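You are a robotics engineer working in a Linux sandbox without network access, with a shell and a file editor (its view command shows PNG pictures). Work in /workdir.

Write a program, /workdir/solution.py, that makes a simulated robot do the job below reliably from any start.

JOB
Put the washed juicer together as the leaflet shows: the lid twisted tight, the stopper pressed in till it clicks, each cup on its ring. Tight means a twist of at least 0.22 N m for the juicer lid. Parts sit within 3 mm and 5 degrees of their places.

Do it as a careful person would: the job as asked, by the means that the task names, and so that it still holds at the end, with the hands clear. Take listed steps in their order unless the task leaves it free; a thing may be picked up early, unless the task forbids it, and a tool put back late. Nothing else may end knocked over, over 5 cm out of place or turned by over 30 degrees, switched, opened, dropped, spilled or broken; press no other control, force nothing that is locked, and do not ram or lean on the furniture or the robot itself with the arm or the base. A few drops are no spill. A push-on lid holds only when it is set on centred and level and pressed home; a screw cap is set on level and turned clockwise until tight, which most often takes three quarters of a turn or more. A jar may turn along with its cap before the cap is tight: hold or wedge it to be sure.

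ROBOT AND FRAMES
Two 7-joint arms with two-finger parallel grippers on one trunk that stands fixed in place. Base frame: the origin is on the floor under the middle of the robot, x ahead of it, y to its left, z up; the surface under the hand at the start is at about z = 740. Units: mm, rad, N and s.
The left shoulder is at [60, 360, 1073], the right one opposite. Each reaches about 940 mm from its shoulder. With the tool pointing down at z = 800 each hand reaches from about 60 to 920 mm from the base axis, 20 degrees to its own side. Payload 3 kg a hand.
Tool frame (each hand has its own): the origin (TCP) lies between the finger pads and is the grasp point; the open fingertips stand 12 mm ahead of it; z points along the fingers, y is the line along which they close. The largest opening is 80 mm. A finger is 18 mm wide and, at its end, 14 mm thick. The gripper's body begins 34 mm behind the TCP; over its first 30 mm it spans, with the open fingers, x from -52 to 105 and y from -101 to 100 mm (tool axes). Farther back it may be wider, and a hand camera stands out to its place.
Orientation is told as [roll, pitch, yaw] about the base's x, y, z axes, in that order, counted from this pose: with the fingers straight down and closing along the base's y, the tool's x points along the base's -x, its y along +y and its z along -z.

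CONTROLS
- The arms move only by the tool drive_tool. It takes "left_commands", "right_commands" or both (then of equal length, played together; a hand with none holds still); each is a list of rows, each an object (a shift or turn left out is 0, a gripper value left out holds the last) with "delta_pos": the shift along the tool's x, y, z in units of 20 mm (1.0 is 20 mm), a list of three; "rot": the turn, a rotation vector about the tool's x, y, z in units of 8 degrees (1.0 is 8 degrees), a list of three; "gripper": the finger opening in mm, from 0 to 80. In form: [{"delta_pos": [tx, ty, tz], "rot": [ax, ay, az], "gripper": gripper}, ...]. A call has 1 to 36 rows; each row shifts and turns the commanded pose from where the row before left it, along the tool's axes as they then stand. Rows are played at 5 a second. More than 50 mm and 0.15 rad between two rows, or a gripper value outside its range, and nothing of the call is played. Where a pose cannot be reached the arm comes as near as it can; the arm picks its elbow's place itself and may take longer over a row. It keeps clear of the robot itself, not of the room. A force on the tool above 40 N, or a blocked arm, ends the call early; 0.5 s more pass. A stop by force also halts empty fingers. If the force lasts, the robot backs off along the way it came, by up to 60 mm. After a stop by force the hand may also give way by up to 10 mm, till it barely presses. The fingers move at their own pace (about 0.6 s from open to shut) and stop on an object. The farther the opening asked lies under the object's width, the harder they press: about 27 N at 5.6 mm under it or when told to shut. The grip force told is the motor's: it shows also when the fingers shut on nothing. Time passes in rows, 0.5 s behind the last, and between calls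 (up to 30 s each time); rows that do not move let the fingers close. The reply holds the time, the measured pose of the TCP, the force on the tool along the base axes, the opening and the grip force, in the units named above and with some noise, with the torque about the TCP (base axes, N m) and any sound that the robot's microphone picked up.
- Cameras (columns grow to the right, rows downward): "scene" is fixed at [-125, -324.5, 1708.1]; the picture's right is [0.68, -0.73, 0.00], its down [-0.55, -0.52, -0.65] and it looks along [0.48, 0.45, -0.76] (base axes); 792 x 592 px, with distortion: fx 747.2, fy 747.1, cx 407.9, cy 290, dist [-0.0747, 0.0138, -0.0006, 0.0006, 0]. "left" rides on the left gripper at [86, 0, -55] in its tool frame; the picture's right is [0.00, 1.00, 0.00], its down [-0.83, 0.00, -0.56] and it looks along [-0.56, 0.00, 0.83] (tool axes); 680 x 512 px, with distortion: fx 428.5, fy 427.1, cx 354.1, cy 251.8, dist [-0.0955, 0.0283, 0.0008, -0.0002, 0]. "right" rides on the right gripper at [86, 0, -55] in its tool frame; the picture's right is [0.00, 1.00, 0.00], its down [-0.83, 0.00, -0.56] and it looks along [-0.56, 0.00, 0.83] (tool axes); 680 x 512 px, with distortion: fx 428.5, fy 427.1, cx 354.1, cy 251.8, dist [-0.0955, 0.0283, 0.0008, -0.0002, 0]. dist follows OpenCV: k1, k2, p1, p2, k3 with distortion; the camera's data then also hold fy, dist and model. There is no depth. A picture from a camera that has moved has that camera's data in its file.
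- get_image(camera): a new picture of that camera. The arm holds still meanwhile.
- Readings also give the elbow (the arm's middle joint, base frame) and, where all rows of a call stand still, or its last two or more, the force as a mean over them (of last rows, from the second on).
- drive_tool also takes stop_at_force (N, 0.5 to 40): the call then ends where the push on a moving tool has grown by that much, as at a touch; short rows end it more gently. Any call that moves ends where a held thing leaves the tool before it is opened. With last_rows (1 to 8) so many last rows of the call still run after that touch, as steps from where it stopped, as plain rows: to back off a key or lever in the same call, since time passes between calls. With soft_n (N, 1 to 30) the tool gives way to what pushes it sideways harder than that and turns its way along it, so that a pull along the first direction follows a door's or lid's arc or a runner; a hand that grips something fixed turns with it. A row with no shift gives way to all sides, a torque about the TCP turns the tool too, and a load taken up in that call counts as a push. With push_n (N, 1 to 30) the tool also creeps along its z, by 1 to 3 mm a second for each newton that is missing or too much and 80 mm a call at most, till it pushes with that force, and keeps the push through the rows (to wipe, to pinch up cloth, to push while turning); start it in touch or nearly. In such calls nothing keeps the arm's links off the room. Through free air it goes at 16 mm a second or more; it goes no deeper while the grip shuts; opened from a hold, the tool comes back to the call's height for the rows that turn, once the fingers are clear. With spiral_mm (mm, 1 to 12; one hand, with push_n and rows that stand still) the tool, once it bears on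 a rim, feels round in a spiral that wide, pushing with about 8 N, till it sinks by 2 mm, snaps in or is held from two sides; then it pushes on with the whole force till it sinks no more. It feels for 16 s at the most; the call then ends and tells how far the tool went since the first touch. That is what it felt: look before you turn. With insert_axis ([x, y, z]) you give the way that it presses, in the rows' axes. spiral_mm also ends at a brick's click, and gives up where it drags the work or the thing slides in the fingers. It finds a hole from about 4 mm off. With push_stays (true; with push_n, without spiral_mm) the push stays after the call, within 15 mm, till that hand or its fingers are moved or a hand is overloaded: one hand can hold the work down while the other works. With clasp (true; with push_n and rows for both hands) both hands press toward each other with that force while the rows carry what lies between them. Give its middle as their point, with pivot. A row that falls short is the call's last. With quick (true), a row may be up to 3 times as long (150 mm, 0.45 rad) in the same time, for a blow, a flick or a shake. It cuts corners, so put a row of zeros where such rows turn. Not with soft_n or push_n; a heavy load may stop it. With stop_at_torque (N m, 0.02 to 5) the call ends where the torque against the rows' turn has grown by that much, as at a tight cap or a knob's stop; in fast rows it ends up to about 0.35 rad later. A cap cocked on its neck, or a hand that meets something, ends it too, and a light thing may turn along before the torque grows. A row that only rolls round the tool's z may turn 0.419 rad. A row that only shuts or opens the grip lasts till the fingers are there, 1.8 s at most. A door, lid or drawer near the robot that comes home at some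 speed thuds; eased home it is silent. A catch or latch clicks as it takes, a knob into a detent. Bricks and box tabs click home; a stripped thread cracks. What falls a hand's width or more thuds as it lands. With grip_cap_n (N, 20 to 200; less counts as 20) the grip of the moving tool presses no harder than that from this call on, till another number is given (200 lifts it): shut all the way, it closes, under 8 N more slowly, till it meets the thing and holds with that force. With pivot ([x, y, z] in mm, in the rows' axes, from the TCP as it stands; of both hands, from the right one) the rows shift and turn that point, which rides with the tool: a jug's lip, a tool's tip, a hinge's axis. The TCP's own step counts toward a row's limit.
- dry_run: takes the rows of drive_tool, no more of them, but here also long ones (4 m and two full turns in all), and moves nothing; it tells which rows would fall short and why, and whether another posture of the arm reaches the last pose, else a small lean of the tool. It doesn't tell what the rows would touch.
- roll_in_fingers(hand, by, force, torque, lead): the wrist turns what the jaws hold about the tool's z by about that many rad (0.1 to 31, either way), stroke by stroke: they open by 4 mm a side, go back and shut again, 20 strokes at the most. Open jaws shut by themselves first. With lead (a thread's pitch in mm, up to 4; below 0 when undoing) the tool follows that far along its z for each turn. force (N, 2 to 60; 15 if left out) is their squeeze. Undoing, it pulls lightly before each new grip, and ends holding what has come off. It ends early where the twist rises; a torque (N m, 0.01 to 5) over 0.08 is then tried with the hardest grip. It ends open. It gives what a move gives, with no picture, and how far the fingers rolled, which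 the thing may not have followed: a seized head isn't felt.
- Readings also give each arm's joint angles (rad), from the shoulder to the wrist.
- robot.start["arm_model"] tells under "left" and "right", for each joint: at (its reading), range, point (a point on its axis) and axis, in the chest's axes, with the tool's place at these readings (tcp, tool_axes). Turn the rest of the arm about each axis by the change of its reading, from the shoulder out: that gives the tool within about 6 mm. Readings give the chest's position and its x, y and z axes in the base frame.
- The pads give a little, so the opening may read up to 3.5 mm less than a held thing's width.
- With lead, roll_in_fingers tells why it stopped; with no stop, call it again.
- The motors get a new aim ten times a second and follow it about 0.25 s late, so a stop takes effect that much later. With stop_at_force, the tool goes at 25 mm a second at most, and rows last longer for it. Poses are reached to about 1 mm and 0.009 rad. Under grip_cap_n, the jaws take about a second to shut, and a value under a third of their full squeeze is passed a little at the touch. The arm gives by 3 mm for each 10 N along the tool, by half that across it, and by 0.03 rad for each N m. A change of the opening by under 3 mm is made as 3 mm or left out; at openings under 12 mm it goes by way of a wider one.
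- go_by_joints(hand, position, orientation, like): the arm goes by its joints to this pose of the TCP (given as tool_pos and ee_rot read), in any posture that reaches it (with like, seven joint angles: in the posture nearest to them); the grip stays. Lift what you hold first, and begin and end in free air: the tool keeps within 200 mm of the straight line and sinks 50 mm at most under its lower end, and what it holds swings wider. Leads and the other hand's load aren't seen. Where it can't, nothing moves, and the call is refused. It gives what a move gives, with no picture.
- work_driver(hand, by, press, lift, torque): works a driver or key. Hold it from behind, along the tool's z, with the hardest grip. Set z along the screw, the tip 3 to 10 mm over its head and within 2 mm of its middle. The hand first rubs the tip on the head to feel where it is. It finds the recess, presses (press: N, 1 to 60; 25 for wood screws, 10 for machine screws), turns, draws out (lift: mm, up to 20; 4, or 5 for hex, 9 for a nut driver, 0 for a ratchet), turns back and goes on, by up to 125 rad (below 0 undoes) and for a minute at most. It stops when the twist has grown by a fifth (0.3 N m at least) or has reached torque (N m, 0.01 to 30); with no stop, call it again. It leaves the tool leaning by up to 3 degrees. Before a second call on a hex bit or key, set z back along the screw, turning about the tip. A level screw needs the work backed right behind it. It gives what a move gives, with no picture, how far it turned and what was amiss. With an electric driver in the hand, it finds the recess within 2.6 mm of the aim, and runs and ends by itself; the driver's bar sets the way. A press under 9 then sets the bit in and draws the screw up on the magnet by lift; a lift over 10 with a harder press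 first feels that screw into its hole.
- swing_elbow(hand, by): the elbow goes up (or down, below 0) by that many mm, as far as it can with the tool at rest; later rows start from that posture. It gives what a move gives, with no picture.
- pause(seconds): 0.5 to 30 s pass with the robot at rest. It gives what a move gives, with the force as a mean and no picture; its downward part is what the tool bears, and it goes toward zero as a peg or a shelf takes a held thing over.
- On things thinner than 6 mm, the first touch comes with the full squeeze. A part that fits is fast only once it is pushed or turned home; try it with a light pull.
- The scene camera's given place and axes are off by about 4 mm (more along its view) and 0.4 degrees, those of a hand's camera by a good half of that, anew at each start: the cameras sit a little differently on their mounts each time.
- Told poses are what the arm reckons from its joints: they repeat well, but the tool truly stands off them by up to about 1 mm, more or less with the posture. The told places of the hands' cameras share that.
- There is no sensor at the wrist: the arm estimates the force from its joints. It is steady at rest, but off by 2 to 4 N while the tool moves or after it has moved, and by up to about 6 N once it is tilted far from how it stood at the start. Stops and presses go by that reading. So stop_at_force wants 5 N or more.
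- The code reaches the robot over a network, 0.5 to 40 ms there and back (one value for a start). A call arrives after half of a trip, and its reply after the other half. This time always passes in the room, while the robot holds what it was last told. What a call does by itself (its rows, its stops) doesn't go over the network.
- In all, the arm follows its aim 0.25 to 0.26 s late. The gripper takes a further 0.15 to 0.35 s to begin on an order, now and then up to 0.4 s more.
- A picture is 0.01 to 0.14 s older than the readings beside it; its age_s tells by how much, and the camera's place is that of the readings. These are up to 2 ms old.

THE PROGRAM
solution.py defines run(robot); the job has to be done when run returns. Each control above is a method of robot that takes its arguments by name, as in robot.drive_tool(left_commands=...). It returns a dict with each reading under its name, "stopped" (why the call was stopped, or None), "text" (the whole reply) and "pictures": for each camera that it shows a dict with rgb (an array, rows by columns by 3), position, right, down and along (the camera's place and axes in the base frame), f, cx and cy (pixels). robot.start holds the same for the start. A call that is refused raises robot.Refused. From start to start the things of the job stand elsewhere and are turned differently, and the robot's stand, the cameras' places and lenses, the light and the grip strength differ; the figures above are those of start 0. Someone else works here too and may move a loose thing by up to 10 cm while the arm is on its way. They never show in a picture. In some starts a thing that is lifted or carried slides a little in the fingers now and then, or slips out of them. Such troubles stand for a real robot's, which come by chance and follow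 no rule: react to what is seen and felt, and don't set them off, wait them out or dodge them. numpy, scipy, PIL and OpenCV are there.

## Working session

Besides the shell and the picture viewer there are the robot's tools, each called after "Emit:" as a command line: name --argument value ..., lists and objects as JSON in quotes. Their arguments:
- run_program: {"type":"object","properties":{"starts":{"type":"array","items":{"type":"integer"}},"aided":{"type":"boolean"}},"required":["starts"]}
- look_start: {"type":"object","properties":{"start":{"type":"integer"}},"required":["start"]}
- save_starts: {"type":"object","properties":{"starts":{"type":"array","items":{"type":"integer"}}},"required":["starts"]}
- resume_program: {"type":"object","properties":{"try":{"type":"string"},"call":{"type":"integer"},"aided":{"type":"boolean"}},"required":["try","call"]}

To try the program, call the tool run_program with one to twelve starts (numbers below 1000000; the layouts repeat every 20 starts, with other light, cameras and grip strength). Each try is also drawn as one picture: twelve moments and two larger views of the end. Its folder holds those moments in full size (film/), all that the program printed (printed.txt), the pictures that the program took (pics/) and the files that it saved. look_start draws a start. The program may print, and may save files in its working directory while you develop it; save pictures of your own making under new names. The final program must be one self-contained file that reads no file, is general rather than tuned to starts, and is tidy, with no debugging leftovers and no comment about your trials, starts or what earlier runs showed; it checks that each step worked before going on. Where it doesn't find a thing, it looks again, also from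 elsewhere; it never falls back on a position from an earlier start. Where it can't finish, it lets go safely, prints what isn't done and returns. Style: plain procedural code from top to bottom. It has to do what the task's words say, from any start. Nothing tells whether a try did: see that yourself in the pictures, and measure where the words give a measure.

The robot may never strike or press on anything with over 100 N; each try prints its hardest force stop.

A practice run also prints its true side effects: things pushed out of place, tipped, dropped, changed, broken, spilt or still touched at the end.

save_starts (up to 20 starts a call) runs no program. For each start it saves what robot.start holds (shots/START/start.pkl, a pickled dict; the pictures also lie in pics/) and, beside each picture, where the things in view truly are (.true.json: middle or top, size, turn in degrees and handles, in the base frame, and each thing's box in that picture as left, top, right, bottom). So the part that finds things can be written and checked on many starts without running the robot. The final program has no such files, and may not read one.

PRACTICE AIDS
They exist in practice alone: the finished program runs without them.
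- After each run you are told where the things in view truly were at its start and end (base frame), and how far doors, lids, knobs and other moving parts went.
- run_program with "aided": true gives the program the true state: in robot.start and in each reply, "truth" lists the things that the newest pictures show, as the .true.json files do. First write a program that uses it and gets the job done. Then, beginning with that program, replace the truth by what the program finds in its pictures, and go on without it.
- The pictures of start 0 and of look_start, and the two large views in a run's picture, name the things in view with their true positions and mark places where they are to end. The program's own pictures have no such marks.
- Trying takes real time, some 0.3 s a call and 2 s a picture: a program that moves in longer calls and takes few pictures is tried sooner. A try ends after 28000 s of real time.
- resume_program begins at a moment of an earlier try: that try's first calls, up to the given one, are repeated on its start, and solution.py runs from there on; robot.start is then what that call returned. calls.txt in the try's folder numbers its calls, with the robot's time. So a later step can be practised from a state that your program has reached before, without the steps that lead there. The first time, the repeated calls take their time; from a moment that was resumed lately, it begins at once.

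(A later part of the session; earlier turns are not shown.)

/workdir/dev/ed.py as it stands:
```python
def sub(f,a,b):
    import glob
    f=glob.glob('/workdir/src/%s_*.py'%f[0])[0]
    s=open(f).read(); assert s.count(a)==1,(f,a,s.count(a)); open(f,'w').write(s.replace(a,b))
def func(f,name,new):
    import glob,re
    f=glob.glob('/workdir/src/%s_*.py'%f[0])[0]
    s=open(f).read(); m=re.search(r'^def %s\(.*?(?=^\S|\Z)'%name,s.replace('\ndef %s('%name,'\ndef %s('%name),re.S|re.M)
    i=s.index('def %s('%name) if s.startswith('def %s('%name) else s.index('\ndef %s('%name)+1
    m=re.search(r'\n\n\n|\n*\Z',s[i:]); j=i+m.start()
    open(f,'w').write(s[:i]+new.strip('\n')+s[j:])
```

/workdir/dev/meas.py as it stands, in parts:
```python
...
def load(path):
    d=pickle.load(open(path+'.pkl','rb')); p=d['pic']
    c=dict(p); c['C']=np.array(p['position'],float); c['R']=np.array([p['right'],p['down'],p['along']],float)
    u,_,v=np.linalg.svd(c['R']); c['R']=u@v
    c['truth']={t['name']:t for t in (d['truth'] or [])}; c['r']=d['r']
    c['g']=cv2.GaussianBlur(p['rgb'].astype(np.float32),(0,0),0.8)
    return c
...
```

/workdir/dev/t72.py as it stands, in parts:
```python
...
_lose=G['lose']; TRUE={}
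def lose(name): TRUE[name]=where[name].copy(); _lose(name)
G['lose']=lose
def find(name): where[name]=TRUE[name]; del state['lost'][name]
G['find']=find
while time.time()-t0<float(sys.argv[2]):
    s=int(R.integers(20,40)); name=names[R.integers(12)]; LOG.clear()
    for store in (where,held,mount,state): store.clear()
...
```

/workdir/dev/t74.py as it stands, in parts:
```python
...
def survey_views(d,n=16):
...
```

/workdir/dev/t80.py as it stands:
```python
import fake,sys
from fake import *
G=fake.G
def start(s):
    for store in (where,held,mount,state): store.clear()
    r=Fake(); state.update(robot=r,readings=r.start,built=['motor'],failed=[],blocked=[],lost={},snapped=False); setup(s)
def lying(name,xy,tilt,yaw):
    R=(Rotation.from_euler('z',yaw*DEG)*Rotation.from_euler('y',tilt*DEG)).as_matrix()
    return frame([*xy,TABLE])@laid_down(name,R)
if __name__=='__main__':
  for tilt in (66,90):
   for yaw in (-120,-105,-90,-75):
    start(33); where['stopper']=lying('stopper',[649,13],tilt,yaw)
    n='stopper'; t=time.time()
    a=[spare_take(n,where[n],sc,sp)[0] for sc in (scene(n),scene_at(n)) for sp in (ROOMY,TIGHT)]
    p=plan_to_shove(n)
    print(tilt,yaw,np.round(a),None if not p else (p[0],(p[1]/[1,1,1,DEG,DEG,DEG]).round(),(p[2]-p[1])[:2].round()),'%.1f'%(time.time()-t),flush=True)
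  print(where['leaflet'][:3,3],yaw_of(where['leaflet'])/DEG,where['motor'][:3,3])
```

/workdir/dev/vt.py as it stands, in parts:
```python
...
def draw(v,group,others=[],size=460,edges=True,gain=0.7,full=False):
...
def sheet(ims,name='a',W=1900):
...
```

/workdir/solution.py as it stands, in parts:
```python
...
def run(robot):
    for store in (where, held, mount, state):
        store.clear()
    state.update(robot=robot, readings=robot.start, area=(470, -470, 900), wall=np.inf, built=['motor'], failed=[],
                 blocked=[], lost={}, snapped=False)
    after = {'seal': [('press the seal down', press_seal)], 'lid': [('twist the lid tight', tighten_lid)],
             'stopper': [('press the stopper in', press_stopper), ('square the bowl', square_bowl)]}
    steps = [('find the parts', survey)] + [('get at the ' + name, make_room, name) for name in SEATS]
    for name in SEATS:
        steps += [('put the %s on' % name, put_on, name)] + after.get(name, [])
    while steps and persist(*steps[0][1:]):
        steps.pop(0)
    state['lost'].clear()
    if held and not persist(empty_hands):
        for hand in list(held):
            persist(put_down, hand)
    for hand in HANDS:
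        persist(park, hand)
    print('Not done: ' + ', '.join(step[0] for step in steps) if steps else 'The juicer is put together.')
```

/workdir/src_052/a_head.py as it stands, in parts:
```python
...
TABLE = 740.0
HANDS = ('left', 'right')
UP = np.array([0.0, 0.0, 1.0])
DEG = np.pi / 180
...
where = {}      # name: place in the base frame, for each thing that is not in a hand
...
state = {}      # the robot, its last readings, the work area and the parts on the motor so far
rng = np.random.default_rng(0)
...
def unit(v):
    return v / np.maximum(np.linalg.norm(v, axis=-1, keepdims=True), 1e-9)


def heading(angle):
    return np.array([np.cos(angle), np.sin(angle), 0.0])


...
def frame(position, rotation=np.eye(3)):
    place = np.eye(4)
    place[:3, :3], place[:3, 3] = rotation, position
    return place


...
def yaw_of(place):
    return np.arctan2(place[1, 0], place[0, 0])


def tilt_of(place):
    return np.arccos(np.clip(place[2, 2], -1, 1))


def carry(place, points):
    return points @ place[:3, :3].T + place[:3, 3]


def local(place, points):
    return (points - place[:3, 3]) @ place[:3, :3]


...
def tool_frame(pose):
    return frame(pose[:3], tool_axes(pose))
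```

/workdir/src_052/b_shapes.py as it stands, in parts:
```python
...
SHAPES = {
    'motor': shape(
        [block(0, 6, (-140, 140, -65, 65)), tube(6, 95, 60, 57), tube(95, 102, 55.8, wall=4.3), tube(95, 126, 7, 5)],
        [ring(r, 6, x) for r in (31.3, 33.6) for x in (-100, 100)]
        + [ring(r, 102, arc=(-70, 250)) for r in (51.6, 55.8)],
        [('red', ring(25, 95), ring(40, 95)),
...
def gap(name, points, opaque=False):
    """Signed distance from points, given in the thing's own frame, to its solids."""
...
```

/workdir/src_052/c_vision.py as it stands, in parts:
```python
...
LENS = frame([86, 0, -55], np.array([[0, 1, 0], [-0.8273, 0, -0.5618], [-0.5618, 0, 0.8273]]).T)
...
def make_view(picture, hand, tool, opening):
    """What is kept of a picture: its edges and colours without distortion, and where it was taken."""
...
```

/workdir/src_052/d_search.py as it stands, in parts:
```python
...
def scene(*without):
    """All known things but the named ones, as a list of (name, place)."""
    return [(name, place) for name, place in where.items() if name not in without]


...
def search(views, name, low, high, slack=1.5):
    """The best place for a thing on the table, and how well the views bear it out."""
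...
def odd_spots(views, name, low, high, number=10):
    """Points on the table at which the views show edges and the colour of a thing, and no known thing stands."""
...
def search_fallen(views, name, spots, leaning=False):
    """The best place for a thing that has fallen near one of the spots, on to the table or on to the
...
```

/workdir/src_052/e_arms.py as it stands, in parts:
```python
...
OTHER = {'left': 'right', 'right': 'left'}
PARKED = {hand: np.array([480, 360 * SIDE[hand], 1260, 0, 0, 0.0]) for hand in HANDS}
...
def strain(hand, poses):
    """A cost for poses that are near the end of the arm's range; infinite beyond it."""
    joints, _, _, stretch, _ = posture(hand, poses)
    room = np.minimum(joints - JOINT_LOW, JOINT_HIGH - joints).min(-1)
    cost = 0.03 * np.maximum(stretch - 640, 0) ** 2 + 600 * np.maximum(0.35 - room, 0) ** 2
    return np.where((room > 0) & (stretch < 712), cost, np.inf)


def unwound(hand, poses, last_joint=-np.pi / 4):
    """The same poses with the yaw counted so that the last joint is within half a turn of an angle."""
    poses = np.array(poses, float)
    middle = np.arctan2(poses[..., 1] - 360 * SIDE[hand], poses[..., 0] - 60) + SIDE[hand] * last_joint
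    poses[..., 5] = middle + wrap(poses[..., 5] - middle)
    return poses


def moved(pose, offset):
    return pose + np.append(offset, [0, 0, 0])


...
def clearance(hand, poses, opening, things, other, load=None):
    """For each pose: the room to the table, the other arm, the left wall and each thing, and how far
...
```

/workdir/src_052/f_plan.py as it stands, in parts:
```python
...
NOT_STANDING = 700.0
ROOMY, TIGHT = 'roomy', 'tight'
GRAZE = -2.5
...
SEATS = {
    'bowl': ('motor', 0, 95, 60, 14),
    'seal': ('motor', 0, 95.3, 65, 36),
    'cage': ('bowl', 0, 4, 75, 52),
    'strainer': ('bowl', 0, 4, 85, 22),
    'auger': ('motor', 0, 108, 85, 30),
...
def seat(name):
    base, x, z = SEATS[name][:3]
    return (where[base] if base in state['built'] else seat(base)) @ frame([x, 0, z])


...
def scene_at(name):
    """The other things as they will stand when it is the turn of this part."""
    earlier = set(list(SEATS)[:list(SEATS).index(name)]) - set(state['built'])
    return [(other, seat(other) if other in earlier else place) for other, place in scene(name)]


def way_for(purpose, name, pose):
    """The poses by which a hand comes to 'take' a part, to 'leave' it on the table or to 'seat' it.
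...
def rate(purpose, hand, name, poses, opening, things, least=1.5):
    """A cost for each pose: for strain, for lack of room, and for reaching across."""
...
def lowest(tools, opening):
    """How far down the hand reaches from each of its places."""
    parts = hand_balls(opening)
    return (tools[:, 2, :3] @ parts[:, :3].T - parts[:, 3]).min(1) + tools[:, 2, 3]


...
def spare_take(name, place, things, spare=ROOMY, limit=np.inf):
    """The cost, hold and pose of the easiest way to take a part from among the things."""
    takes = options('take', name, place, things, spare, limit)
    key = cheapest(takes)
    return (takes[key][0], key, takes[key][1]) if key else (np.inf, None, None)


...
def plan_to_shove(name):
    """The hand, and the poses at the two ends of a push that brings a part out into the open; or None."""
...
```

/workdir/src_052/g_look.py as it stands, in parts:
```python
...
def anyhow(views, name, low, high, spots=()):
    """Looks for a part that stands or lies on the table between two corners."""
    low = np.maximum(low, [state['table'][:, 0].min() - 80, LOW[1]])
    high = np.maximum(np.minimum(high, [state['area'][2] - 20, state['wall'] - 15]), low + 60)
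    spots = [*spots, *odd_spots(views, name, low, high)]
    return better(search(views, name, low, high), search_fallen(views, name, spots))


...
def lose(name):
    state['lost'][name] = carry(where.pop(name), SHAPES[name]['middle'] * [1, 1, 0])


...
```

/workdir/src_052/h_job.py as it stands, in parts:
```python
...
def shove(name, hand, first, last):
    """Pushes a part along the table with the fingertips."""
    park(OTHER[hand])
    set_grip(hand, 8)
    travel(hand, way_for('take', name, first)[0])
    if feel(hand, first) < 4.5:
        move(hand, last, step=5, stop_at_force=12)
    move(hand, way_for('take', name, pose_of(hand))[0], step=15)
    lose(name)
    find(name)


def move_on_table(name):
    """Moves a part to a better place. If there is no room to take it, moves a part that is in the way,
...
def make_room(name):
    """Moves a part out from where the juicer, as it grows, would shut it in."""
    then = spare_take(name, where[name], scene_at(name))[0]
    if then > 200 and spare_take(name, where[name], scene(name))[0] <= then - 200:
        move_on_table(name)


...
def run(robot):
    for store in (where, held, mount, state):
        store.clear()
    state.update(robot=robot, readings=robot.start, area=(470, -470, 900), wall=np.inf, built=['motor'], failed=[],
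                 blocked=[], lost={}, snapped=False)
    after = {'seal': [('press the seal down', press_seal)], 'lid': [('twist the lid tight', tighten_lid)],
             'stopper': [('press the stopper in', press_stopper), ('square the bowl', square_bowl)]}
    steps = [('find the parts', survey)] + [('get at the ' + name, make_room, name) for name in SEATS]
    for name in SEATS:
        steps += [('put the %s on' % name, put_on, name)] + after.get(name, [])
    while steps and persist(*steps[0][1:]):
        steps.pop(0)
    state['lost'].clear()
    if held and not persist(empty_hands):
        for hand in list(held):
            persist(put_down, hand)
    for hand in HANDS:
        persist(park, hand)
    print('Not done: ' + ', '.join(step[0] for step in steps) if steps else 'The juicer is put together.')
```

```bash
cd /workdir/dev; export OMP_NUM_THREADS=1 OPENBLAS_NUM_THREADS=1; cat > t81.py <<'E'
from t74 import *
import vt,re
exec(''.join(open(f).read() for f in sorted(glob.glob('/workdir/src/[e-z]_*.py'))), vars(vt))
from vt import *
G=vars(vt)
d='/workdir/runs/053_start273'
def lv(k,op=80):
    f=glob.glob(d+'/pics/%s_*.json'%k)[0]; p=json.load(open(f)); p['rgb']=cv2.imread(f[:-5]+'.png')[:,:,::-1].copy(); hand='left' if 'left' in os.path.basename(f) else 'right'
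    R=np.array([p['right'],p['down'],p['along']],float); u,_,v=np.linalg.svd(R); cam=frame(p['position'],(u@v).T)
    v=make_view(p,hand,cam@np.linalg.inv(LENS),op); v['pic']=p; v['name']=os.path.basename(f); return v
if __name__=='__main__':
    views=survey_views(d)
    state.update(area=(470,-470,900),wall=np.inf,built=['motor'],lost={},failed=[],blocked=[])
    G['sweep']=lambda:views
    G['survey']()
    pickle.dump((where,mount,state),open('/tmp/s273.pkl','wb'))
    print(where['stopper'][:3,3],where['leaflet'][:3,3],yaw_of(where['leaflet'])/DEG)
    lose('stopper'); near=state['lost']['stopper']; below=np.append(near[:2],TABLE)
    vs=[lv(k) for k in ('081','087','092')]
    a=search(vs,'stopper',near[:2]-170,near[:2]+170); print('standing',a[0],a[1][:3,3])
    sp=odd_spots(vs,'stopper',near[:2]-170,near[:2]+170); print(np.round(sp))
    b=search_fallen(vs,'stopper',[below]+sp); print('fallen',b[0],carry(b[1],SHAPES['stopper']['middle']),tilt_of(b[1])/DEG)
    c=anyhow(vs,'stopper',near[:2]-170,near[:2]+170,[below]); print('any',c[0],carry(c[1],SHAPES['stopper']['middle']),tilt_of(c[1])/DEG)
    n='stopper'; where[n]=c[1]
    print([spare_take(n,where[n],sc,sp)[0] for sc in (scene(n),scene_at(n)) for sp in (ROOMY,TIGHT)])
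    sheet([draw(v,[(n,p)],size=300) for p in (a[1],b[1]) for v in vs])
E
time python t81.py
```

```text
[618.53408915 -75.10964724 740.        ] [774.69662982  31.63188315 742.50325458] -91.69063252250541
standing 0.3114023670316175 [646.34621965   4.57897341 739.3662862 ]
[[652.  11. 740.]
 [644.   3. 740.]
 [660.  19. 740.]
 [660.   3. 740.]
 [644.  19. 740.]
 [652.  -5. 740.]
 [652.  27. 740.]
 [636.  11. 740.]
 [668.  11. 740.]
 [668.  27. 740.]]
fallen 0.6662171202456375 [650.36059714  10.87879646 750.98848226] 65.27108888743497
any 0.6623128410193722 [650.34530619  10.87742851 751.02033602] 65.27074485524658
[inf, inf, inf, inf]
real	1m18.384s
user	1m17.351s
sys	0m1.124s
```

```bash
cd /workdir; awk '$4!="dry_run"{n++} {print $0, ($4=="get_image"? n:"")}' runs/053_start273/calls.txt | sed -n 76,140p | awk '{printf "%s | ", $0} END{print ""}'
```

```text
76 100.1 s get_image 55 | 77 100.3 s dry_run  | 78 102.2 s drive_tool  | 79 103.3 s go_by_joints  | 80 103.3 s get_image 58 | 81 108.9 s dry_run  | 82 110.2 s drive_tool  | 83 112.1 s drive_tool  | 84 113.4 s drive_tool  | 85 115.2 s drive_tool  | 86 115.3 s dry_run  | 87 116.6 s drive_tool  | 88 117.9 s drive_tool  | 89 120.0 s drive_tool  | 90 121.3 s drive_tool  | 91 122.4 s drive_tool  | 92 122.4 s get_image 68 | 93 122.6 s dry_run  | 94 124.8 s drive_tool  | 95 125.8 s drive_tool  | 96 125.8 s get_image 71 | 97 126.0 s dry_run  | 98 127.4 s drive_tool  | 99 129.3 s drive_tool  | 100 129.4 s get_image 74 | 101 139.0 s dry_run  | 102 140.3 s drive_tool  | 103 142.6 s drive_tool  | 104 144.9 s drive_tool  | 105 146.2 s drive_tool  | 106 147.6 s drive_tool  | 107 149.1 s drive_tool  | 108 149.1 s dry_run  | 109 150.2 s drive_tool  | 110 151.3 s drive_tool  | 111 155.1 s drive_tool  | 112 156.2 s go_by_joints  |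 113 159.9 s drive_tool  | 114 161.6 s drive_tool  | 115 163.2 s drive_tool  | 116 164.2 s drive_tool  | 117 165.7 s drive_tool  | 118 165.8 s dry_run  | 119 167.1 s drive_tool  | 120 170.6 s drive_tool  | 121 174.1 s drive_tool  | 122 175.4 s drive_tool  | 123 176.8 s drive_tool  | 124 176.8 s dry_run  | 125 177.9 s drive_tool  | 126 179.2 s drive_tool  | 127 181.3 s drive_tool  | 128 182.6 s drive_tool  | 129 183.7 s drive_tool  | 130 183.7 s get_image 100 | 131 183.9 s dry_run  | 132 186.2 s drive_tool  | 133 187.3 s go_by_joints  | 134 187.4 s get_image 103 | 135 187.6 s dry_run  | 136 189.6 s drive_tool  | 137 189.6 s get_image 105 | 138 193.0 s dry_run  | 139 196.2 s drive_tool  | 140 196.9 s drive_tool  | 
```

```bash
cd /workdir; paste <(grep get_image runs/053_start273/calls.txt | head -32) <(ls runs/053_start273/pics | grep png | grep -v ^000 | head -32); head -5 runs/053_start273/calls.txt; grep -c get_image runs/053_start273/calls.txt; ls runs/053_start273/pics | grep -c png; sed -n 1,60p runs/053_start273/calls.txt | awk '{printf "%s | ", $0} END{print ""}'
```

```text
7 6.7 s get_image	008_left.png
10 9.4 s get_image	011_left.png
13 10.9 s get_image	014_left.png
16 12.6 s get_image	018_left.png
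19 15.3 s get_image	021_left.png
22 17.1 s get_image	024_left.png
25 19.1 s get_image	028_left.png
28 22.5 s get_image	031_left.png
35 31.5 s get_image	040_right.png
38 34.2 s get_image	043_right.png
41 35.6 s get_image	046_right.png
44 37.3 s get_image	050_right.png
47 40.0 s get_image	053_right.png
50 42.5 s get_image	057_right.png
53 43.8 s get_image	060_right.png
56 47.1 s get_image	063_right.png
62 83.8 s get_image	071_right.png
65 88.2 s get_image	074_right.png
71 96.2 s get_image	081_right.png
76 100.1 s get_image	087_right.png
80 103.3 s get_image	092_right.png
92 122.4 s get_image	107_left.png
96 125.8 s get_image	111_left.png
100 129.4 s get_image	116_left.png
130 183.7 s get_image	151_left.png
134 187.4 s get_image	156_left.png
137 189.6 s get_image	159_left.png
141 196.9 s get_image	164_left.png
145 200.4 s get_image	168_left.png
149 203.4 s get_image	172_left.png
155 213.8 s get_image	179_left.png
158 218.4 s get_image	182_left.png
1 0.1 s dry_run
2 1.6 s drive_tool
3 3.4 s drive_tool
4 3.5 s dry_run
5 4.2 s drive_tool
110
113
1 0.1 s dry_run | 2 1.6 s drive_tool | 3 3.4 s drive_tool | 4 3.5 s dry_run | 5 4.2 s drive_tool | 6 6.7 s drive_tool | 7 6.7 s get_image | 8 6.9 s dry_run | 9 9.4 s drive_tool | 10 9.4 s get_image | 11 9.6 s dry_run | 12 10.9 s drive_tool | 13 10.9 s get_image | 14 11.1 s dry_run | 15 12.6 s drive_tool | 16 12.6 s get_image | 17 12.8 s dry_run | 18 15.2 s drive_tool | 19 15.3 s get_image | 20 15.4 s dry_run | 21 17.1 s drive_tool | 22 17.1 s get_image | 23 17.3 s dry_run | 24 19.1 s drive_tool | 25 19.1 s get_image | 26 19.3 s dry_run | 27 22.4 s drive_tool | 28 22.5 s get_image | 29 22.7 s dry_run | 30 25.9 s drive_tool | 31 27.4 s drive_tool | 32 27.4 s dry_run | 33 28.9 s drive_tool | 34 31.5 s drive_tool | 35 31.5 s get_image | 36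 31.7 s dry_run | 37 34.2 s drive_tool | 38 34.2 s get_image | 39 34.4 s dry_run | 40 35.6 s drive_tool | 41 35.6 s get_image | 42 35.8 s dry_run | 43 37.3 s drive_tool | 44 37.3 s get_image | 45 37.5 s dry_run | 46 40.0 s drive_tool | 47 40.0 s get_image | 48 40.2 s dry_run | 49 42.5 s drive_tool | 50 42.5 s get_image | 51 42.6 s dry_run | 52 43.8 s drive_tool | 53 43.8 s get_image | 54 44.0 s dry_run | 55 47.1 s drive_tool | 56 47.1 s get_image | 57 78.2 s drive_tool | 58 78.2 s dry_run | 59 79.3 s drive_tool | 60 82.1 s drive_tool | 
```

```bash
cd /workdir; python -c "
from PIL import Image
ims=[Image.open('runs/053_start273/pics/%s_left.png'%k) for k in ('107','111','116','164','168','172')]
W=Image.new('RGB',(2040,1024))
for i,im in enumerate(ims): W.paste(im,(680*(i%3),512*(i//3)))
W.resize((1530,768)).save('/tmp/m.png')"
```

```text
(no output)
```

View /tmp/m.png

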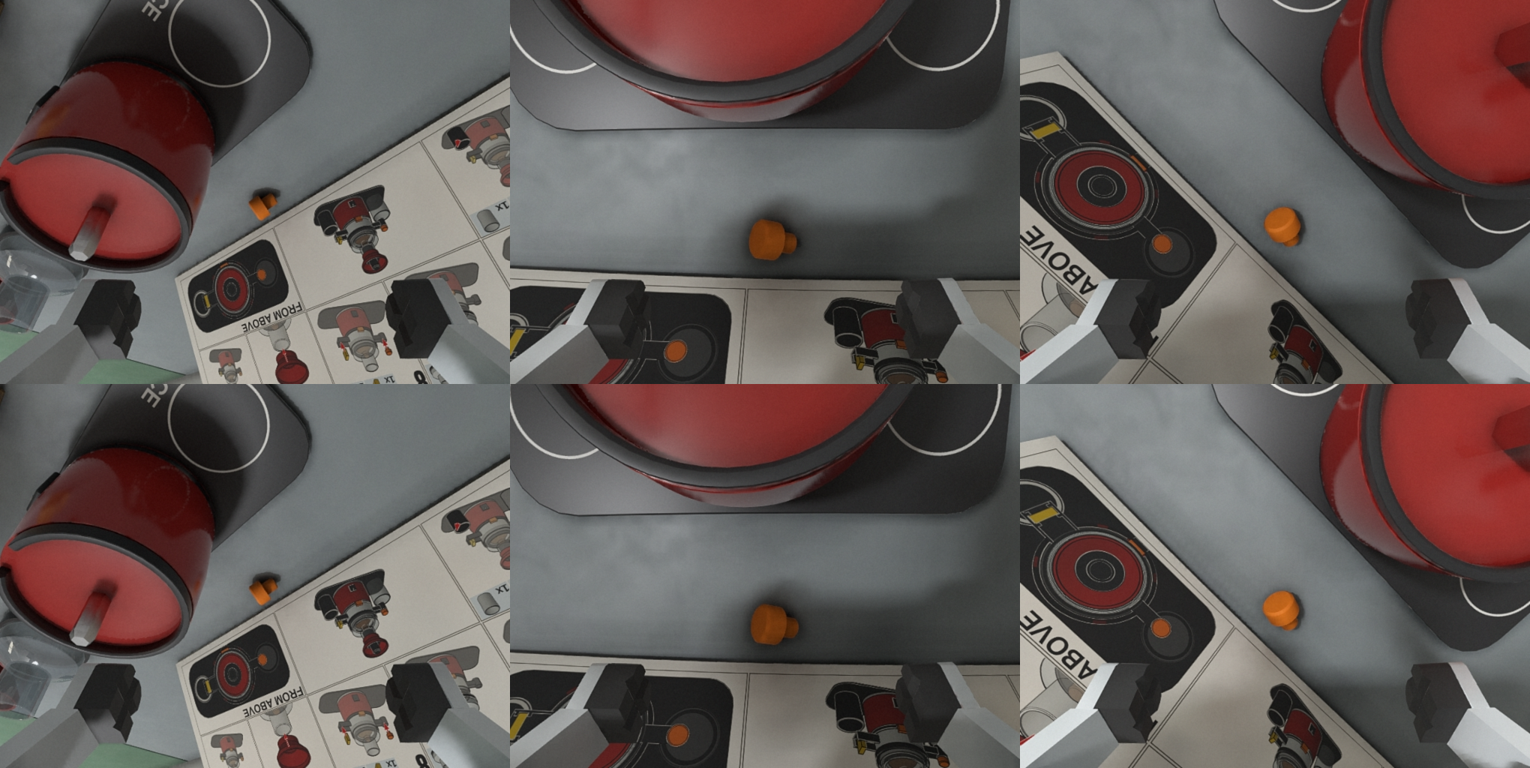

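View /workdir/runs/053_start273/film/04_166s.png

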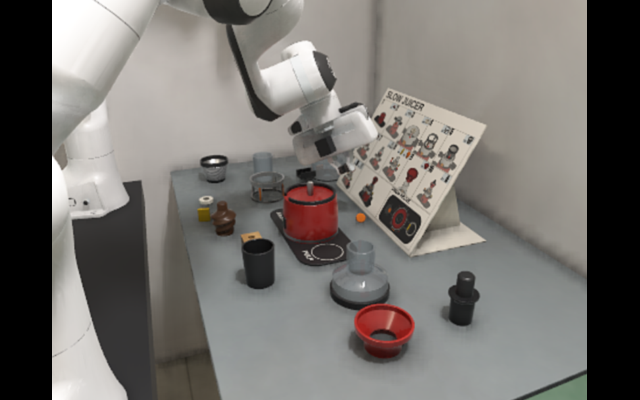

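```bash
cd /workdir/dev; export OMP_NUM_THREADS=1 OPENBLAS_NUM_THREADS=1; cat > t82.py <<'E'
from t80 import *
start(33); w,m,s=pickle.load(open('/tmp/s273.pkl','rb')); where.update(w)
n='stopper'; where[n]=lying(n,[650,11],66,-90)
p=plan_to_shove(n); print(p[0],(p[1]/[1,1,1,DEG,DEG,DEG]).round(),(p[2]-p[1])[:2].round())
things=scene(n)
def rooms(hand,first,last):
    P=np.vstack([np.linspace(way_for('take',n,first)[0],first,8),np.linspace(first,last,5)])
    r=clearance(hand,P,8,things,PARKED[OTHER[hand]])[0].min(0)
    return {k:round(v,1) for k,v in zip(['table','arm','wall']+[t[0] for t in things],r) if v<20}
print(rooms(*p))
R=np.random.default_rng(0); N=6000
skin=carry(where[n],SHAPES[n]['skin']); middle=carry(where[n],SHAPES[n]['middle'])
for a in (-110,-90,-70,70,90,110,180):
    way=heading(a*DEG)
    turns=np.c_[np.zeros((N,3)),R.uniform(-45,45,N),R.uniform(-45,60,N),R.uniform(0,360,N)]*DEG
    tools=np.array([tool_frame(t) for t in turns])
    turns[:,:2]=(middle-(((middle-skin)@way).max()+19)*way-12*tools[:,:3,2])[:,:2]; turns[:,2]=TABLE+2-lowest(tools,8)
    for hand in HANDS:
        f=unwound(hand,turns); sub=[t for t in things if t[0] in('motor','leaflet','lid','bowl')]
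        r=np.min([clearance(hand,moved(f,d*way),8,sub,PARKED[OTHER[hand]])[0][:,3:].min(1) for d in (0,18,36)],0)
        r=np.where(np.isfinite(strain(hand,f)),r,-99); k=r.argmax()
        print(a,hand,round(r[k],1),(f[k]/[1,1,1,DEG,DEG,DEG]).round(),(r>4).sum(),rooms(hand,f[k],moved(f[k],36*way)))
E
time python t82.py
```

```text
Traceback (most recent call last):
  File "/workdir/dev/t82.py", line 4, in <module>
    p=plan_to_shove(n); print(p[0],(p[1]/[1,1,1,DEG,DEG,DEG]).round(),(p[2]-p[1])[:2].round())
                              ~^^^
TypeError: 'NoneType' object is not subscriptable

real	0m5.275s
user	0m4.908s
sys	0m0.289s
```

```bash
cd /workdir/dev; export OMP_NUM_THREADS=1 OPENBLAS_NUM_THREADS=1; sed -i 's/^p=plan_to_shove(n); print.*$//; s/^print(rooms(\*p))$//' t82.py; time python t82.py
```

```text
-110 left 5.0 [ 656.   49.  782.   42.   28. -176.] 2 {'table': np.float64(2.0), 'motor': np.float64(5.0), 'leaflet': np.float64(10.3)}
-110 right 5.0 [656.  49. 782.  42.  28. 184.] 2 {'table': np.float64(2.0), 'motor': np.float64(5.0), 'leaflet': np.float64(10.3)}
-90 left 11.5 [ 647.   51.  777.   38.   21. -181.] 3 {'table': np.float64(2.0), 'motor': np.float64(13.1), 'leaflet': np.float64(11.5)}
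-90 right 11.5 [647.  51. 777.  38.  21. 179.] 4 {'table': np.float64(2.0), 'motor': np.float64(13.1), 'leaflet': np.float64(11.5)}
-70 left 5.8 [640.  50. 787. -45.  16.   6.] 1 {'table': np.float64(2.0), 'motor': np.float64(7.4), 'leaflet': np.float64(5.8)}
-70 right 1.3 [637.  49. 777.  39.  19. 174.] 0 {'table': np.float64(2.0), 'motor': np.float64(13.8), 'leaflet': np.float64(1.3)}
70 left 6.2 [ 636.  -29.  787.  -45.   19. -181.] 1 {'table': np.float64(2.0), 'motor': np.float64(6.2), 'leaflet': np.float64(6.3)}
70 right 6.2 [636. -29. 787. -45.  19. 179.] 1 {'table': np.float64(2.0), 'motor': np.float64(6.2), 'leaflet': np.float64(6.3)}
90 left 2.8 [651. -13. 785. -45.  37.  26.] 0 {'table': np.float64(2.0), 'motor': np.float64(2.8), 'leaflet': np.float64(5.1)}
90 right 0.5 [647. -30. 771. -35.  22. 186.] 0 {'table': np.float64(2.0), 'motor': np.float64(3.7), 'leaflet': np.float64(0.5)}
110 left 1.0 [ 658.  -15.  767.   32.   20. -174.] 0 {'table': np.float64(2.0), 'motor': np.float64(-2.8), 'leaflet': np.float64(1.0)}
110 right 1.0 [658. -15. 767.  32.  20. 186.] 0 {'table': np.float64(2.0), 'motor': np.float64(-2.8), 'leaflet': np.float64(1.0)}
180 left -1.5 [ 675.   18.  778.   39.   26. -173.] 0 {'table': np.float64(2.0), 'motor': np.float64(-0.4), 'leaflet': np.float64(-1.5)}
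180 right -1.5 [675.  18. 778.  39.  26. 187.] 0 {'table': np.float64(2.0), 'motor': np.float64(-0.4), 'leaflet': np.float64(-1.5)}
real	0m18.748s
user	0m16.761s
sys	0m1.983s
```

```bash
cd /workdir/dev; export OMP_NUM_THREADS=1 OPENBLAS_NUM_THREADS=1; sed -i 's/R.uniform(-45,45,N)/R.uniform(-30,30,N)/; s/N=6000/N=10000/; s/k:round(v,1)/k:round(float(v),1)/; s/(-110,-90,-70,70,90,110,180)/(-120,-110,-100,-90,-70,70,90,110,130)/; s/for hand in HANDS:/for hand in ["right"]:/; s/(r>4).sum()/(r>0).sum()/' t82.py; time python t82.py
```

```text
-120 right -0.2 [663.  41. 758.  21.   3. 225.] 0 {'table': 2.0, 'motor': 1.4, 'leaflet': -0.2}
-110 right 0.7 [658.  42. 757.  13.  10. 219.] 3 {'table': 2.0, 'motor': 0.7, 'leaflet': 4.0}
-100 right 2.8 [653.  46. 757.  20.   0. 223.] 8 {'table': 2.0, 'motor': 5.1, 'leaflet': 2.8}
-90 right 4.8 [647.  46. 758.  20.   1. 223.] 18 {'table': 2.0, 'motor': 4.8, 'leaflet': 9.3}
-70 right 5.0 [636.  45. 758.  23.  -4. 226.] 7 {'table': 2.0, 'motor': 4.7, 'leaflet': 6.3}
70 right -3.9 [637. -16. 759.  21.  17. 162.] 0 {'table': 2.0, 'motor': -3.9, 'leaflet': -3.7}
90 right 0.6 [647. -21. 757.  14.   7. 209.] 1 {'table': 2.0, 'motor': -1.0, 'leaflet': 0.6}
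110 right -1.7 [658. -21. 757.   7.  14. 211.] 0 {'table': 2.0, 'motor': -4.7, 'leaflet': 1.1}
130 right -4.5 [667. -13. 757.   7.  23. 171.] 0 {'table': 2.0, 'motor': -4.2, 'leaflet': -4.5}
real	0m29.092s
user	0m24.475s
sys	0m4.551s
```

```bash
cd /workdir/dev; export OMP_NUM_THREADS=1 OPENBLAS_NUM_THREADS=1; cat > _e.py <<'E'
from ed import *
func('f','plan_to_shove','''def pushes(hand, name, shift, turns, least):
    """For each roll, pitch and yaw of a hand: the cost of pushing a part by a shift, and the pose to begin in."""
    skin, middle = [carry(where[name], SHAPES[name][points]) for points in ('skin', 'middle')]
    way, first = unit(shift), np.hstack([0 * turns, turns])
    tools = np.array([tool_frame(pose) for pose in first])
    first[:, :2] = (middle - (((middle - skin) @ way).max() + 19) * way - 12 * tools[:, :3, 2])[:, :2]
    first[:, 2] = max(skin[:, 2].min(), TABLE) + 2 - lowest(tools, 8)
    first = unwound(hand, first)
    costs = rate('take', hand, name, first, 8, scene(), least)
    free = costs < np.inf
    if free.any():
        last = moved(first[free], shift + 6 * way)
        costs[free] = np.maximum(costs[free], rate('take', hand, name, last, 8, scene(name), least))
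    return costs, first


def easiest_push(hand, name, shift, pose):
    """Varies the turn of a hand for a push in ever finer steps; gives the least cost and its pose."""
    for spread, least in ((8, 3 * GRAZE), (5, 2 * GRAZE), (2.5, GRAZE)):
        turns = np.vstack([pose[3:], rng.normal(pose[3:], spread * DEG, (60, 3))])
        costs, poses = pushes(hand, name, shift, turns[abs(turns[:, 0]) < 27 * DEG], least)
        pose = poses[costs.argmin()]
    return costs.min(), pose


def plan_to_shove(name):
    """The hand, and the poses at the two ends of a push that brings a part out into the open; or None."""
    skin, middle = [carry(where[name], SHAPES[name][points]) for points in ('skin', 'middle')]
    turns = np.array(list(product(range(-26, 27, 13), (-25, 0, 25, 50), range(0, 360, 20)))) * DEG
    others, rough, plans = scene(name), [], []
    for way in map(heading, np.arange(0, 360, 20) * DEG):
        room = [min(gap(other, local(place, skin + far * way + 2 * UP)).min() for other, place in others)
                for far in range(0, 61, 15)]
        for hand, stage in product(HANDS, (2, 4)) if room[2] > min(room[0], 10) else ():
            shift, gain = 15 * stage * way, 4 * min(room[stage], 60)
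            inside = cv2.pointPolygonTest(state['table'], (middle + shift)[:2].tolist(), True)
            if min(room[:stage + 1]) >= min(room[0], 0) and inside > -20:
                costs, poses = pushes(hand, name, shift, turns, 4 * GRAZE)
                rough += [(costs.min() - gain, gain, hand, shift, poses[costs.argmin()])] * int(costs.min() < np.inf)
    for _, gain, hand, shift, pose in sorted(rough, key=lambda plan: plan[0])[:12]:
        cost, first = easiest_push(hand, name, shift, pose)
        if cost < np.inf:
            then = min(spare_take(name, frame(shift) @ where[name], others)[0], 2 * NOT_STANDING)
            plans.append((cost - gain + then, hand, first, moved(first, shift + 6 * unit(shift))))
    return min(plans, key=lambda plan: plan[0])[1:] if plans else None
''')
func('h','make_room','''def make_room(name):
    """Moves a part out from where the juicer, as it grows, would shut it in, and again while that is so."""
    for bearable in [200] + [np.inf] * 5:
        then = spare_take(name, where[name], scene_at(name))[0]
        if then < bearable or spare_take(name, where[name], scene(name))[0] > then - 200:
            return
        move_on_table(name)
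''')
E
python _e.py; cat > t83.py <<'E'
from t80 import *
start(33); w,m,s=pickle.load(open('/tmp/s273.pkl','rb')); where.update(w)
n='stopper'
def rooms(hand,first,last):
    things=scene(n)
    P=np.vstack([np.linspace(way_for('take',n,first)[0],first,8),np.linspace(first,last,5)])
    r=clearance(hand,P,8,things,PARKED[OTHER[hand]])[0].min(0)
    return {k:round(float(v),1) for k,v in zip(['table','arm','wall']+[t[0] for t in things],r) if v<20}
for built in (0,1):
  if built:
    for e in list(SEATS)[:7]: where[e]=seat(e); state['built'].append(e)
  where[n]=lying(n,[650,11],66,-90)
  for k in range(4):
    t=time.time(); c=spare_take(n,where[n],scene_at(n))[0]; c2=spare_take(n,where[n],scene(n))[0]
    if c2<np.inf: print('free',c,c2); break
    p=plan_to_shove(n)
    if not p: print('none'); break
    print(built,carry(where[n],SHAPES[n]['middle']).round(),p[0],(p[1]/[1,1,1,DEG,DEG,DEG]).round(),(p[2]-p[1])[:2].round(),rooms(*p),'%.0fs'%(time.time()-t),flush=True)
    where[n]=frame((p[2]-p[1])[:3]*0.85)@where[n]
E
time python t83.py
```

```text
0 [650.  11. 750.] right [642.  47. 758.  23.  -5. 229.] [  6. -35.] {'table': 2.0, 'motor': 5.6, 'leaflet': 8.2} 15s
0 [655. -19. 750.] left [ 645.  -57.  759.  -25.   21. -184.] [ 6. 35.] {'table': 2.0, 'motor': 4.4, 'leaflet': 5.0} 13s
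0 [661.  11. 750.] right [662.  48. 760.  27.  24. 182.] [ -6. -35.] {'table': 2.0, 'motor': 6.7, 'leaflet': 4.3} 12s
0 [655. -19. 750.] left [ 656.  -57.  759.  -26.   24. -184.] [-6. 35.] {'table': 2.0, 'motor': 3.7, 'leaflet': 4.3} 13s
none
real	1m5.157s
user	1m3.051s
sys	0m2.031s
```

```bash
cd /workdir/dev; export OMP_NUM_THREADS=1 OPENBLAS_NUM_THREADS=1; cat > _e.py <<'E'
from ed import *
sub('f','''    free = costs < np.inf
    if free.any():
        last = moved(first[free], shift + 6 * way)
        costs[free] = np.maximum(costs[free], rate('take', hand, name, last, 8, scene(name), least))
    return costs, first
''','''    for offset in np.linspace(shift + 6 * way, 0, int(np.linalg.norm(shift) / 25) + 1, endpoint=False):
        free = costs < np.inf
        if free.any():
            later = rate('take', hand, name, moved(first[free], offset), 8, scene(name), least)
            costs[free] = np.maximum(costs[free], later)
    return costs, first
''')
func('f','plan_to_shove','''def plan_to_shove(name):
    """The hand, and the poses at the two ends of a push that brings a part out into the open; or None."""
    skin, middle = [carry(where[name], SHAPES[name][points]) for points in ('skin', 'middle')]
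    turns = np.array(list(product(range(-26, 27, 13), (-25, 0, 25, 50), range(0, 360, 20)))) * DEG
    others, rough, plans = scene(name), [], []
    for way, far in product(map(heading, np.arange(0, 360, 20) * DEG), (30, 60, 105, 150)):
        room = [min(gap(other, local(place, skin + part * way + 2 * UP)).min() for other, place in others)
                for part in range(0, far + 1, 15)]
        inside = cv2.pointPolygonTest(state['table'], (middle + far * way)[:2].tolist(), True)
        if room[-1] > min(room[0], 10) and min(room) >= min(room[0], 0) and inside > -20:
            ways = {hand: pushes(hand, name, far * way, turns, 4 * GRAZE) for hand in HANDS}
            if any(costs.min() < np.inf for costs, _ in ways.values()):
                then = min(spare_take(name, frame(far * way) @ where[name], others)[0], 3 * NOT_STANDING)
                then += far - 4 * min(room[-1], 60)
                rough += [(costs.min() + then, then, hand, far * way, poses[costs.argmin()])
                          for hand, (costs, poses) in ways.items() if costs.min() < np.inf]
    for _, then, hand, shift, pose in sorted(rough, key=lambda plan: plan[0]):
        cost, first = easiest_push(hand, name, shift, pose)
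        plans += [(cost + then, hand, first, moved(first, shift + 6 * unit(shift)))] * int(cost < np.inf)
        if len(plans) > 7:
            break
    return min(plans, key=lambda plan: plan[0])[1:] if plans else None
''')
E
python _e.py; time python t83.py
```

```text
0 [650.  11. 750.] right [653. -20. 757.  15.   6. 215.] [-27. 154.] {'table': 2.0, 'motor': -1.7, 'leaflet': -1.0, 'cage': 15.2} 17s
free 1614.4616059972307 397.6087626186487
none
real	0m30.160s
user	0m29.242s
sys	0m0.912s
```

```bash
cd /workdir/dev; export OMP_NUM_THREADS=1 OPENBLAS_NUM_THREADS=1; cat > _e.py <<'E'
from ed import *
func('f','easiest_push','''def easiest_push(hand, name, shift, pose):
    """Varies the turn of a hand for a push in ever finer steps, and asks for more room each time. Gives
    a cost and the pose; one in which the hand may graze something costs far more."""
    cost = np.inf
    for spread, least, extra in ((9, -8, np.inf), (6, -5, np.inf), (3, GRAZE, 3 * NOT_STANDING), (2, 2.5, 0)):
        turns = np.vstack([pose[3:], rng.normal(pose[3:], spread * DEG, (60, 3))])
        costs, poses = pushes(hand, name, shift, turns[abs(turns[:, 0]) < 27 * DEG], least)
        if costs.min() == np.inf:
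            break
        cost, pose = costs.min() + extra, poses[costs.argmin()]
    return cost, pose
''')
sub('f','''        if len(plans) > 7:
            break
''','''        if sum(plan[0] < 3 * NOT_STANDING for plan in plans) > 5:
            break
''')
sub('h','[200] + [np.inf] * 5','[200] + [NOT_STANDING] * 5')
E
python _e.py; time python t83.py
```

```text
0 [650.  11. 750.] right [642.  47. 758.  22.  -5. 229.] [  6. -35.] {'table': 2.0, 'motor': 6.0, 'leaflet': 7.4} 22s
0 [655. -19. 750.] left [ 656.  -57.  760.  -27.   24. -185.] [-6. 35.] {'table': 2.0, 'motor': 2.7, 'leaflet': 5.3} 16s
0 [650.  11. 750.] right [642.  46. 758.  20.  -4. 227.] [  6. -35.] {'table': 2.0, 'motor': 7.5, 'leaflet': 6.1} 20s
0 [655. -19. 750.] left [ 645.  -57.  759.  -27.   23. -186.] [ 6. 35.] {'table': 2.0, 'motor': 2.6, 'leaflet': 9.1} 22s
none
real	1m35.881s
user	1m33.469s
sys	0m2.380s
```

```bash
cd /workdir/dev; export OMP_NUM_THREADS=1 OPENBLAS_NUM_THREADS=1; cat > t84.py <<'E'
from t80 import *
start(33); w,m,s=pickle.load(open('/tmp/s273.pkl','rb')); where.update(w)
n='stopper'; built=int(sys.argv[1])
if built:
    for e in list(SEATS)[:7]: where[e]=seat(e); state['built'].append(e)
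where[n]=lying(n,[650,11],66,-90)
things=scene(n)
R=np.random.default_rng(0); N=3000
skin=carry(where[n],SHAPES[n]['skin']); middle=carry(where[n],SHAPES[n]['middle'])
for a in (-110,-90,-70,70,90,110):
    way=heading(a*DEG)
    turns=np.c_[np.zeros((N,3)),R.uniform(-45,45,N),R.uniform(-45,60,N),R.uniform(0,360,N)]*DEG
    tools=np.array([tool_frame(t) for t in turns])
    tip=12*tools[:,:3,2]-47*np.sign(tools[:,2,1:2])*tools[:,:3,1]
    turns[:,:2]=(middle-(((middle-skin)@way).max()+16)*way-tip)[:,:2]; turns[:,2]=TABLE+2-lowest(tools,80)
    ok=turns[:,2]+tip[:,2]<TABLE+12
    for hand in ['right']:
        f=unwound(hand,turns); sub=[t for t in things if t[0] in('motor','leaflet','lid','bowl','gate')]
        r=np.min([clearance(hand,moved(f,d*way),80,sub,PARKED[OTHER[hand]])[0][:,3:].min(1) for d in (0,25,50,75,100)],0)
        r=np.where(np.isfinite(strain(hand,f))&ok,r,-99); k=r.argmax()
        print(a,hand,round(r[k],1),(f[k]/[1,1,1,DEG,DEG,DEG]).round(),(r>0).sum(),(r>5).sum())
E
python t84.py 0 > /tmp/a0 & python t84.py 1 > /tmp/a1; wait; cat /tmp/a0 /tmp/a1
```

```text
-110 right -9.9 [640.   1. 765.  14.   5. 154.] 0 0
-90 right 1.2 [657.  -4. 763.  10.  18. 197.] 1 0
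-70 right -7.0 [628.  83. 759.  -4.  23. 187.] 0 0
70 right -7.6 [649.  20. 773. -23.  20. 151.] 0 0
90 right 1.1 [654. -62. 767.  15.  14. 193.] 2 0
110 right -3.6 [658.  28. 759.  -4.  17. 178.] 0 0
-110 right -12.4 [682.  60. 782.  39.  16. -26.] 0 0
-90 right -7.5 [653.  68. 784.  43.  11.  11.] 0 0
-70 right -18.4 [636.  81. 767.  15.   8.  11.] 0 0
70 right -16.8 [629. -61. 763. -10.  13. -20.] 0 0
90 right -7.6 [634. -61. 764. -11.  19. -29.] 0 0
110 right -13.0 [662. -58. 772. -22.  11.  -6.] 0 0
```

```bash
cd /workdir/dev; export OMP_NUM_THREADS=1 OPENBLAS_NUM_THREADS=1; cat > _e.py <<'E'
from ed import *
sub('f','''                then += far - 4 * min(room[-1], 60)
''','''                then += far - 4 * min(room[-1], 60) + 100 * max(-way @ state['pushed'].get(name, 0 * UP), 0)
''')
sub('f','''    """The hand, and the poses at the two ends of a push that brings a part out into the open; or None."""
''','''    """The hand, and the poses at the two ends of a push that brings a part out into the open, and if
    possible not back where the last push brought it from; or None."""
''')
sub('h','''    """Pushes a part along the table with the fingertips."""
''','''    """Pushes a part along the table with the fingertips, and notes how far it went."""
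    before = carry(where[name], SHAPES[name]['middle'])
''')
sub('h','''    lose(name)
    find(name)


def move_on_table''','''    lose(name)
    find(name)
    state['pushed'][name] = carry(where[name], SHAPES[name]['middle']) - before


def move_on_table''')
sub('h',"blocked=[], lost={}, snapped","blocked=[], pushed={}, lost={}, snapped")
E
python _e.py; sed -i "s/failed=\[\],blocked=\[\],/failed=[],blocked=[],pushed={},/" t80.py t72.py; sed -i 's/^    where\[n\]=frame((p\[2\]-p\[1\])\[:3\]\*0.85)@where\[n\]/&; state["pushed"][n]=(p[2]-p[1])[:3]*0.85/; s/for built in (0,1):/for built in (0,):/; s/range(4)/range(6)/' t83.py; time python t83.py
```

```text
0 [650.  11. 750.] right [642.  47. 758.  22.  -5. 229.] [  6. -35.] {'table': 2.0, 'motor': 6.0, 'leaflet': 7.4} 25s
0 [655. -19. 750.] left [ 657.    8.  759.  -22.   22. -175.] [ -19. -109.] {'table': 2.0, 'motor': -1.3, 'leaflet': -0.7} 18s
0 [ 639. -112.  750.] left [645. -78. 756.  -9.   2.  14.] [-11. -65.] {'table': 2.0, 'motor': 12.0, 'leaflet': 14.2} 49s
free 145.0188532837094 410.64893195721805
real	1m32.930s
user	1m31.145s
sys	0m1.463s
```

```bash
cd /workdir; export OMP_NUM_THREADS=1 OPENBLAS_NUM_THREADS=1; python dev/build.py; sed -i 's/^    while steps and persist/    steps = steps[:13]\n&/' solution.py; grep -n "steps\[:13\]" solution.py; cat dev/wrap.py | head -60; cd dev; (python fake.py 20 21 22 23 24 25 26 27 28 29 30 31 32 33 34 35 36 37 38 39 > /tmp/fake_new.txt 2>&1 &)
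```

```text
2034 lines
1947:    steps = steps[:13]


# ================= development wrapper
import pickle as _pk, copy as _cp, time as _tm, traceback as _tb
_FULL={'motor':'juicer motor','leaflet':'juicer leaflet','block':'stopper block','hopper':'feed hopper','bowl':'juicer bowl','seal':'shaft seal','gate':'pulp gate','stopper':'spout stopper','auger':'juicer auger','cage':'sweeper cage','strainer':'juice strainer','lid':'juicer lid','pulp cup':'pulp cup','pusher':'food pusher','juice cup':'juice cup'}
_D=dict(T={},n=0,looks=[],log=open('log.txt','w'),snaps={})
def _L(*a): print('%4d %6.1f'%(_D['n'],state['readings'].get('time',0)),*a,file=_D['log'],flush=True)
def _snap(): return _cp.deepcopy(dict(where=where,held=held,mount=mount,state={k:v for k,v in state.items() if k not in('robot','readings')}))
def _act(control,**k):
    _D['n']+=1
    r=_act0(control,**k)
    for t in r.get('truth') or []: _D['T'][t['name']]=dict(t,n=_D['n'])
    if control=='get_image':
        h=k['camera']; p=r['pictures'][h]
        _D['looks'].append(dict(n=_D['n'],hand=h,pose=pose_of(h),opening=reading(h,'grip_width'),pic={a:b for a,b in p.items() if a!='rgb'},truth=r.get('truth'),other=pose_of(OTHER[h]),**_snap()))
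    else:
        ex=' | '.join(l for l in r['text'].split('\n') if not l.startswith(('time','left_','right_','chest','left joints','right joints','truth')))
        for h in HANDS:
            if h+'_commands' in k or k.get('hand')==h:
                p=pose_of(h); _L('     .',h[0],len(k.get(h+'_commands',[])),p[:3].round(1).tolist(),(p[3:]/DEG).round(1).tolist(),'F',r[h+'_ft_force'],'Tz',r[h+'_wrist_torque'][2],'w',r[h+'_grip_width'],r[h+'_finger_force'],'el',round(np.linalg.norm(r[h+'_elbow']-posture(h,p)[2])),'ey',round(r[h+'_elbow'][1]),'q13',np.round(r[h+'_joint angles'][0:3:2],2).tolist(),'J' if control=='go_by_joints' else '',ex[:150])
    return r
_act0=act; act=_act
def in_reach(hand,poses):
    _D['n']+=1; rows=[row for row in rows_through(hand, poses, 150, 0.5) if row]; t=state['robot'].dry_run(**{hand+'_commands':rows[:36]})['text']
    if 'fall short' in t: _L('   dry run refused',hand,poses[-1].round(1).tolist(),t[:200].replace('\n',' '))
    return 'fall short' not in t
def _true(name,place):
    t=_D['T'].get(_FULL.get(name))
    if not t or place is None: return ''
    c=carry(place,np.array([-2.7,-3.3,0] if name=='bowl' else [0,0,0.])+SHAPES[name]['height']/2*UP); per=SHAPES[name]['period']
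    return 'ERR %s yaw %.1f truetilt %s age %d'%((c-t['centre']).round(1).tolist(),wrap(yaw_of(place)-t['yaw']*DEG,per)/DEG if per else 0,t['tilt'],_D['n']-t['n'])
_best_fit0=best_fit
def best_fit(view,name,place,spreads,pivot=None):
    r=_best_fit0(view,name,place,spreads,pivot)
    _L('   fit',name,'q %.2f'%r[0],'moved',(r[1]-place)[:3,3].round(1).tolist(),'yaw %.1f'%(wrap(yaw_of(r[1])-yaw_of(place))/DEG),'tilt %.1f'%(tilt_of(r[1])/DEG),_true(name,r[1]))
    return r
_search0=search
def search(views,name,*a):
    r=_search0(views,name,*a); _L('   search',name,'q %.2f'%r[0],None if r[1] is None else r[1][:2,3].round(1).tolist(),_true(name,r[1])); return r
_search_fallen0=search_fallen
def search_fallen(views,name,spots,**k):
    t=_tm.process_time(); r=_search_fallen0(views,name,spots,**k); _L('   fallen',name,k,'q %.2f'%r[0],None if r[1] is None else 'tilt %.0f'%(tilt_of(r[1])/DEG),_true(name,r[1]),'spots',[s[:2].round().tolist() for s in spots[:5]],'cpu %.0f'%(_tm.process_time()-t)); return r
def _trace(fn):
    f=globals()[fn]
    def g(*a,**k):
        _L(fn,*[x for x in a if isinstance(x,(str,tuple))])
        try: return f(*a,**k)
        except Trouble as e:
            if not hasattr(e,'told'):
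                e.told=1; _L('!!!',fn,e); _D.setdefault('msgs',[]).append(str(e))
                if 'to be seen' in str(e) and _D['msgs'].count(str(e))>1: print('Trouble twice:',e); raise SystemExit
            raise
    g.__name__=fn; globals()[fn]=g
for _f in _TRACE: _trace(_f)
_persist0=persist
def _save(): _pk.dump(dict(looks=_D['looks'],snaps=_D['snaps']),open('dbg.pkl','wb'))
def persist(step,*a):
    tag=' '.join([step.__name__,*a])
    if _D.get('skip'):
        if tag!=_D['skip']: return True
```

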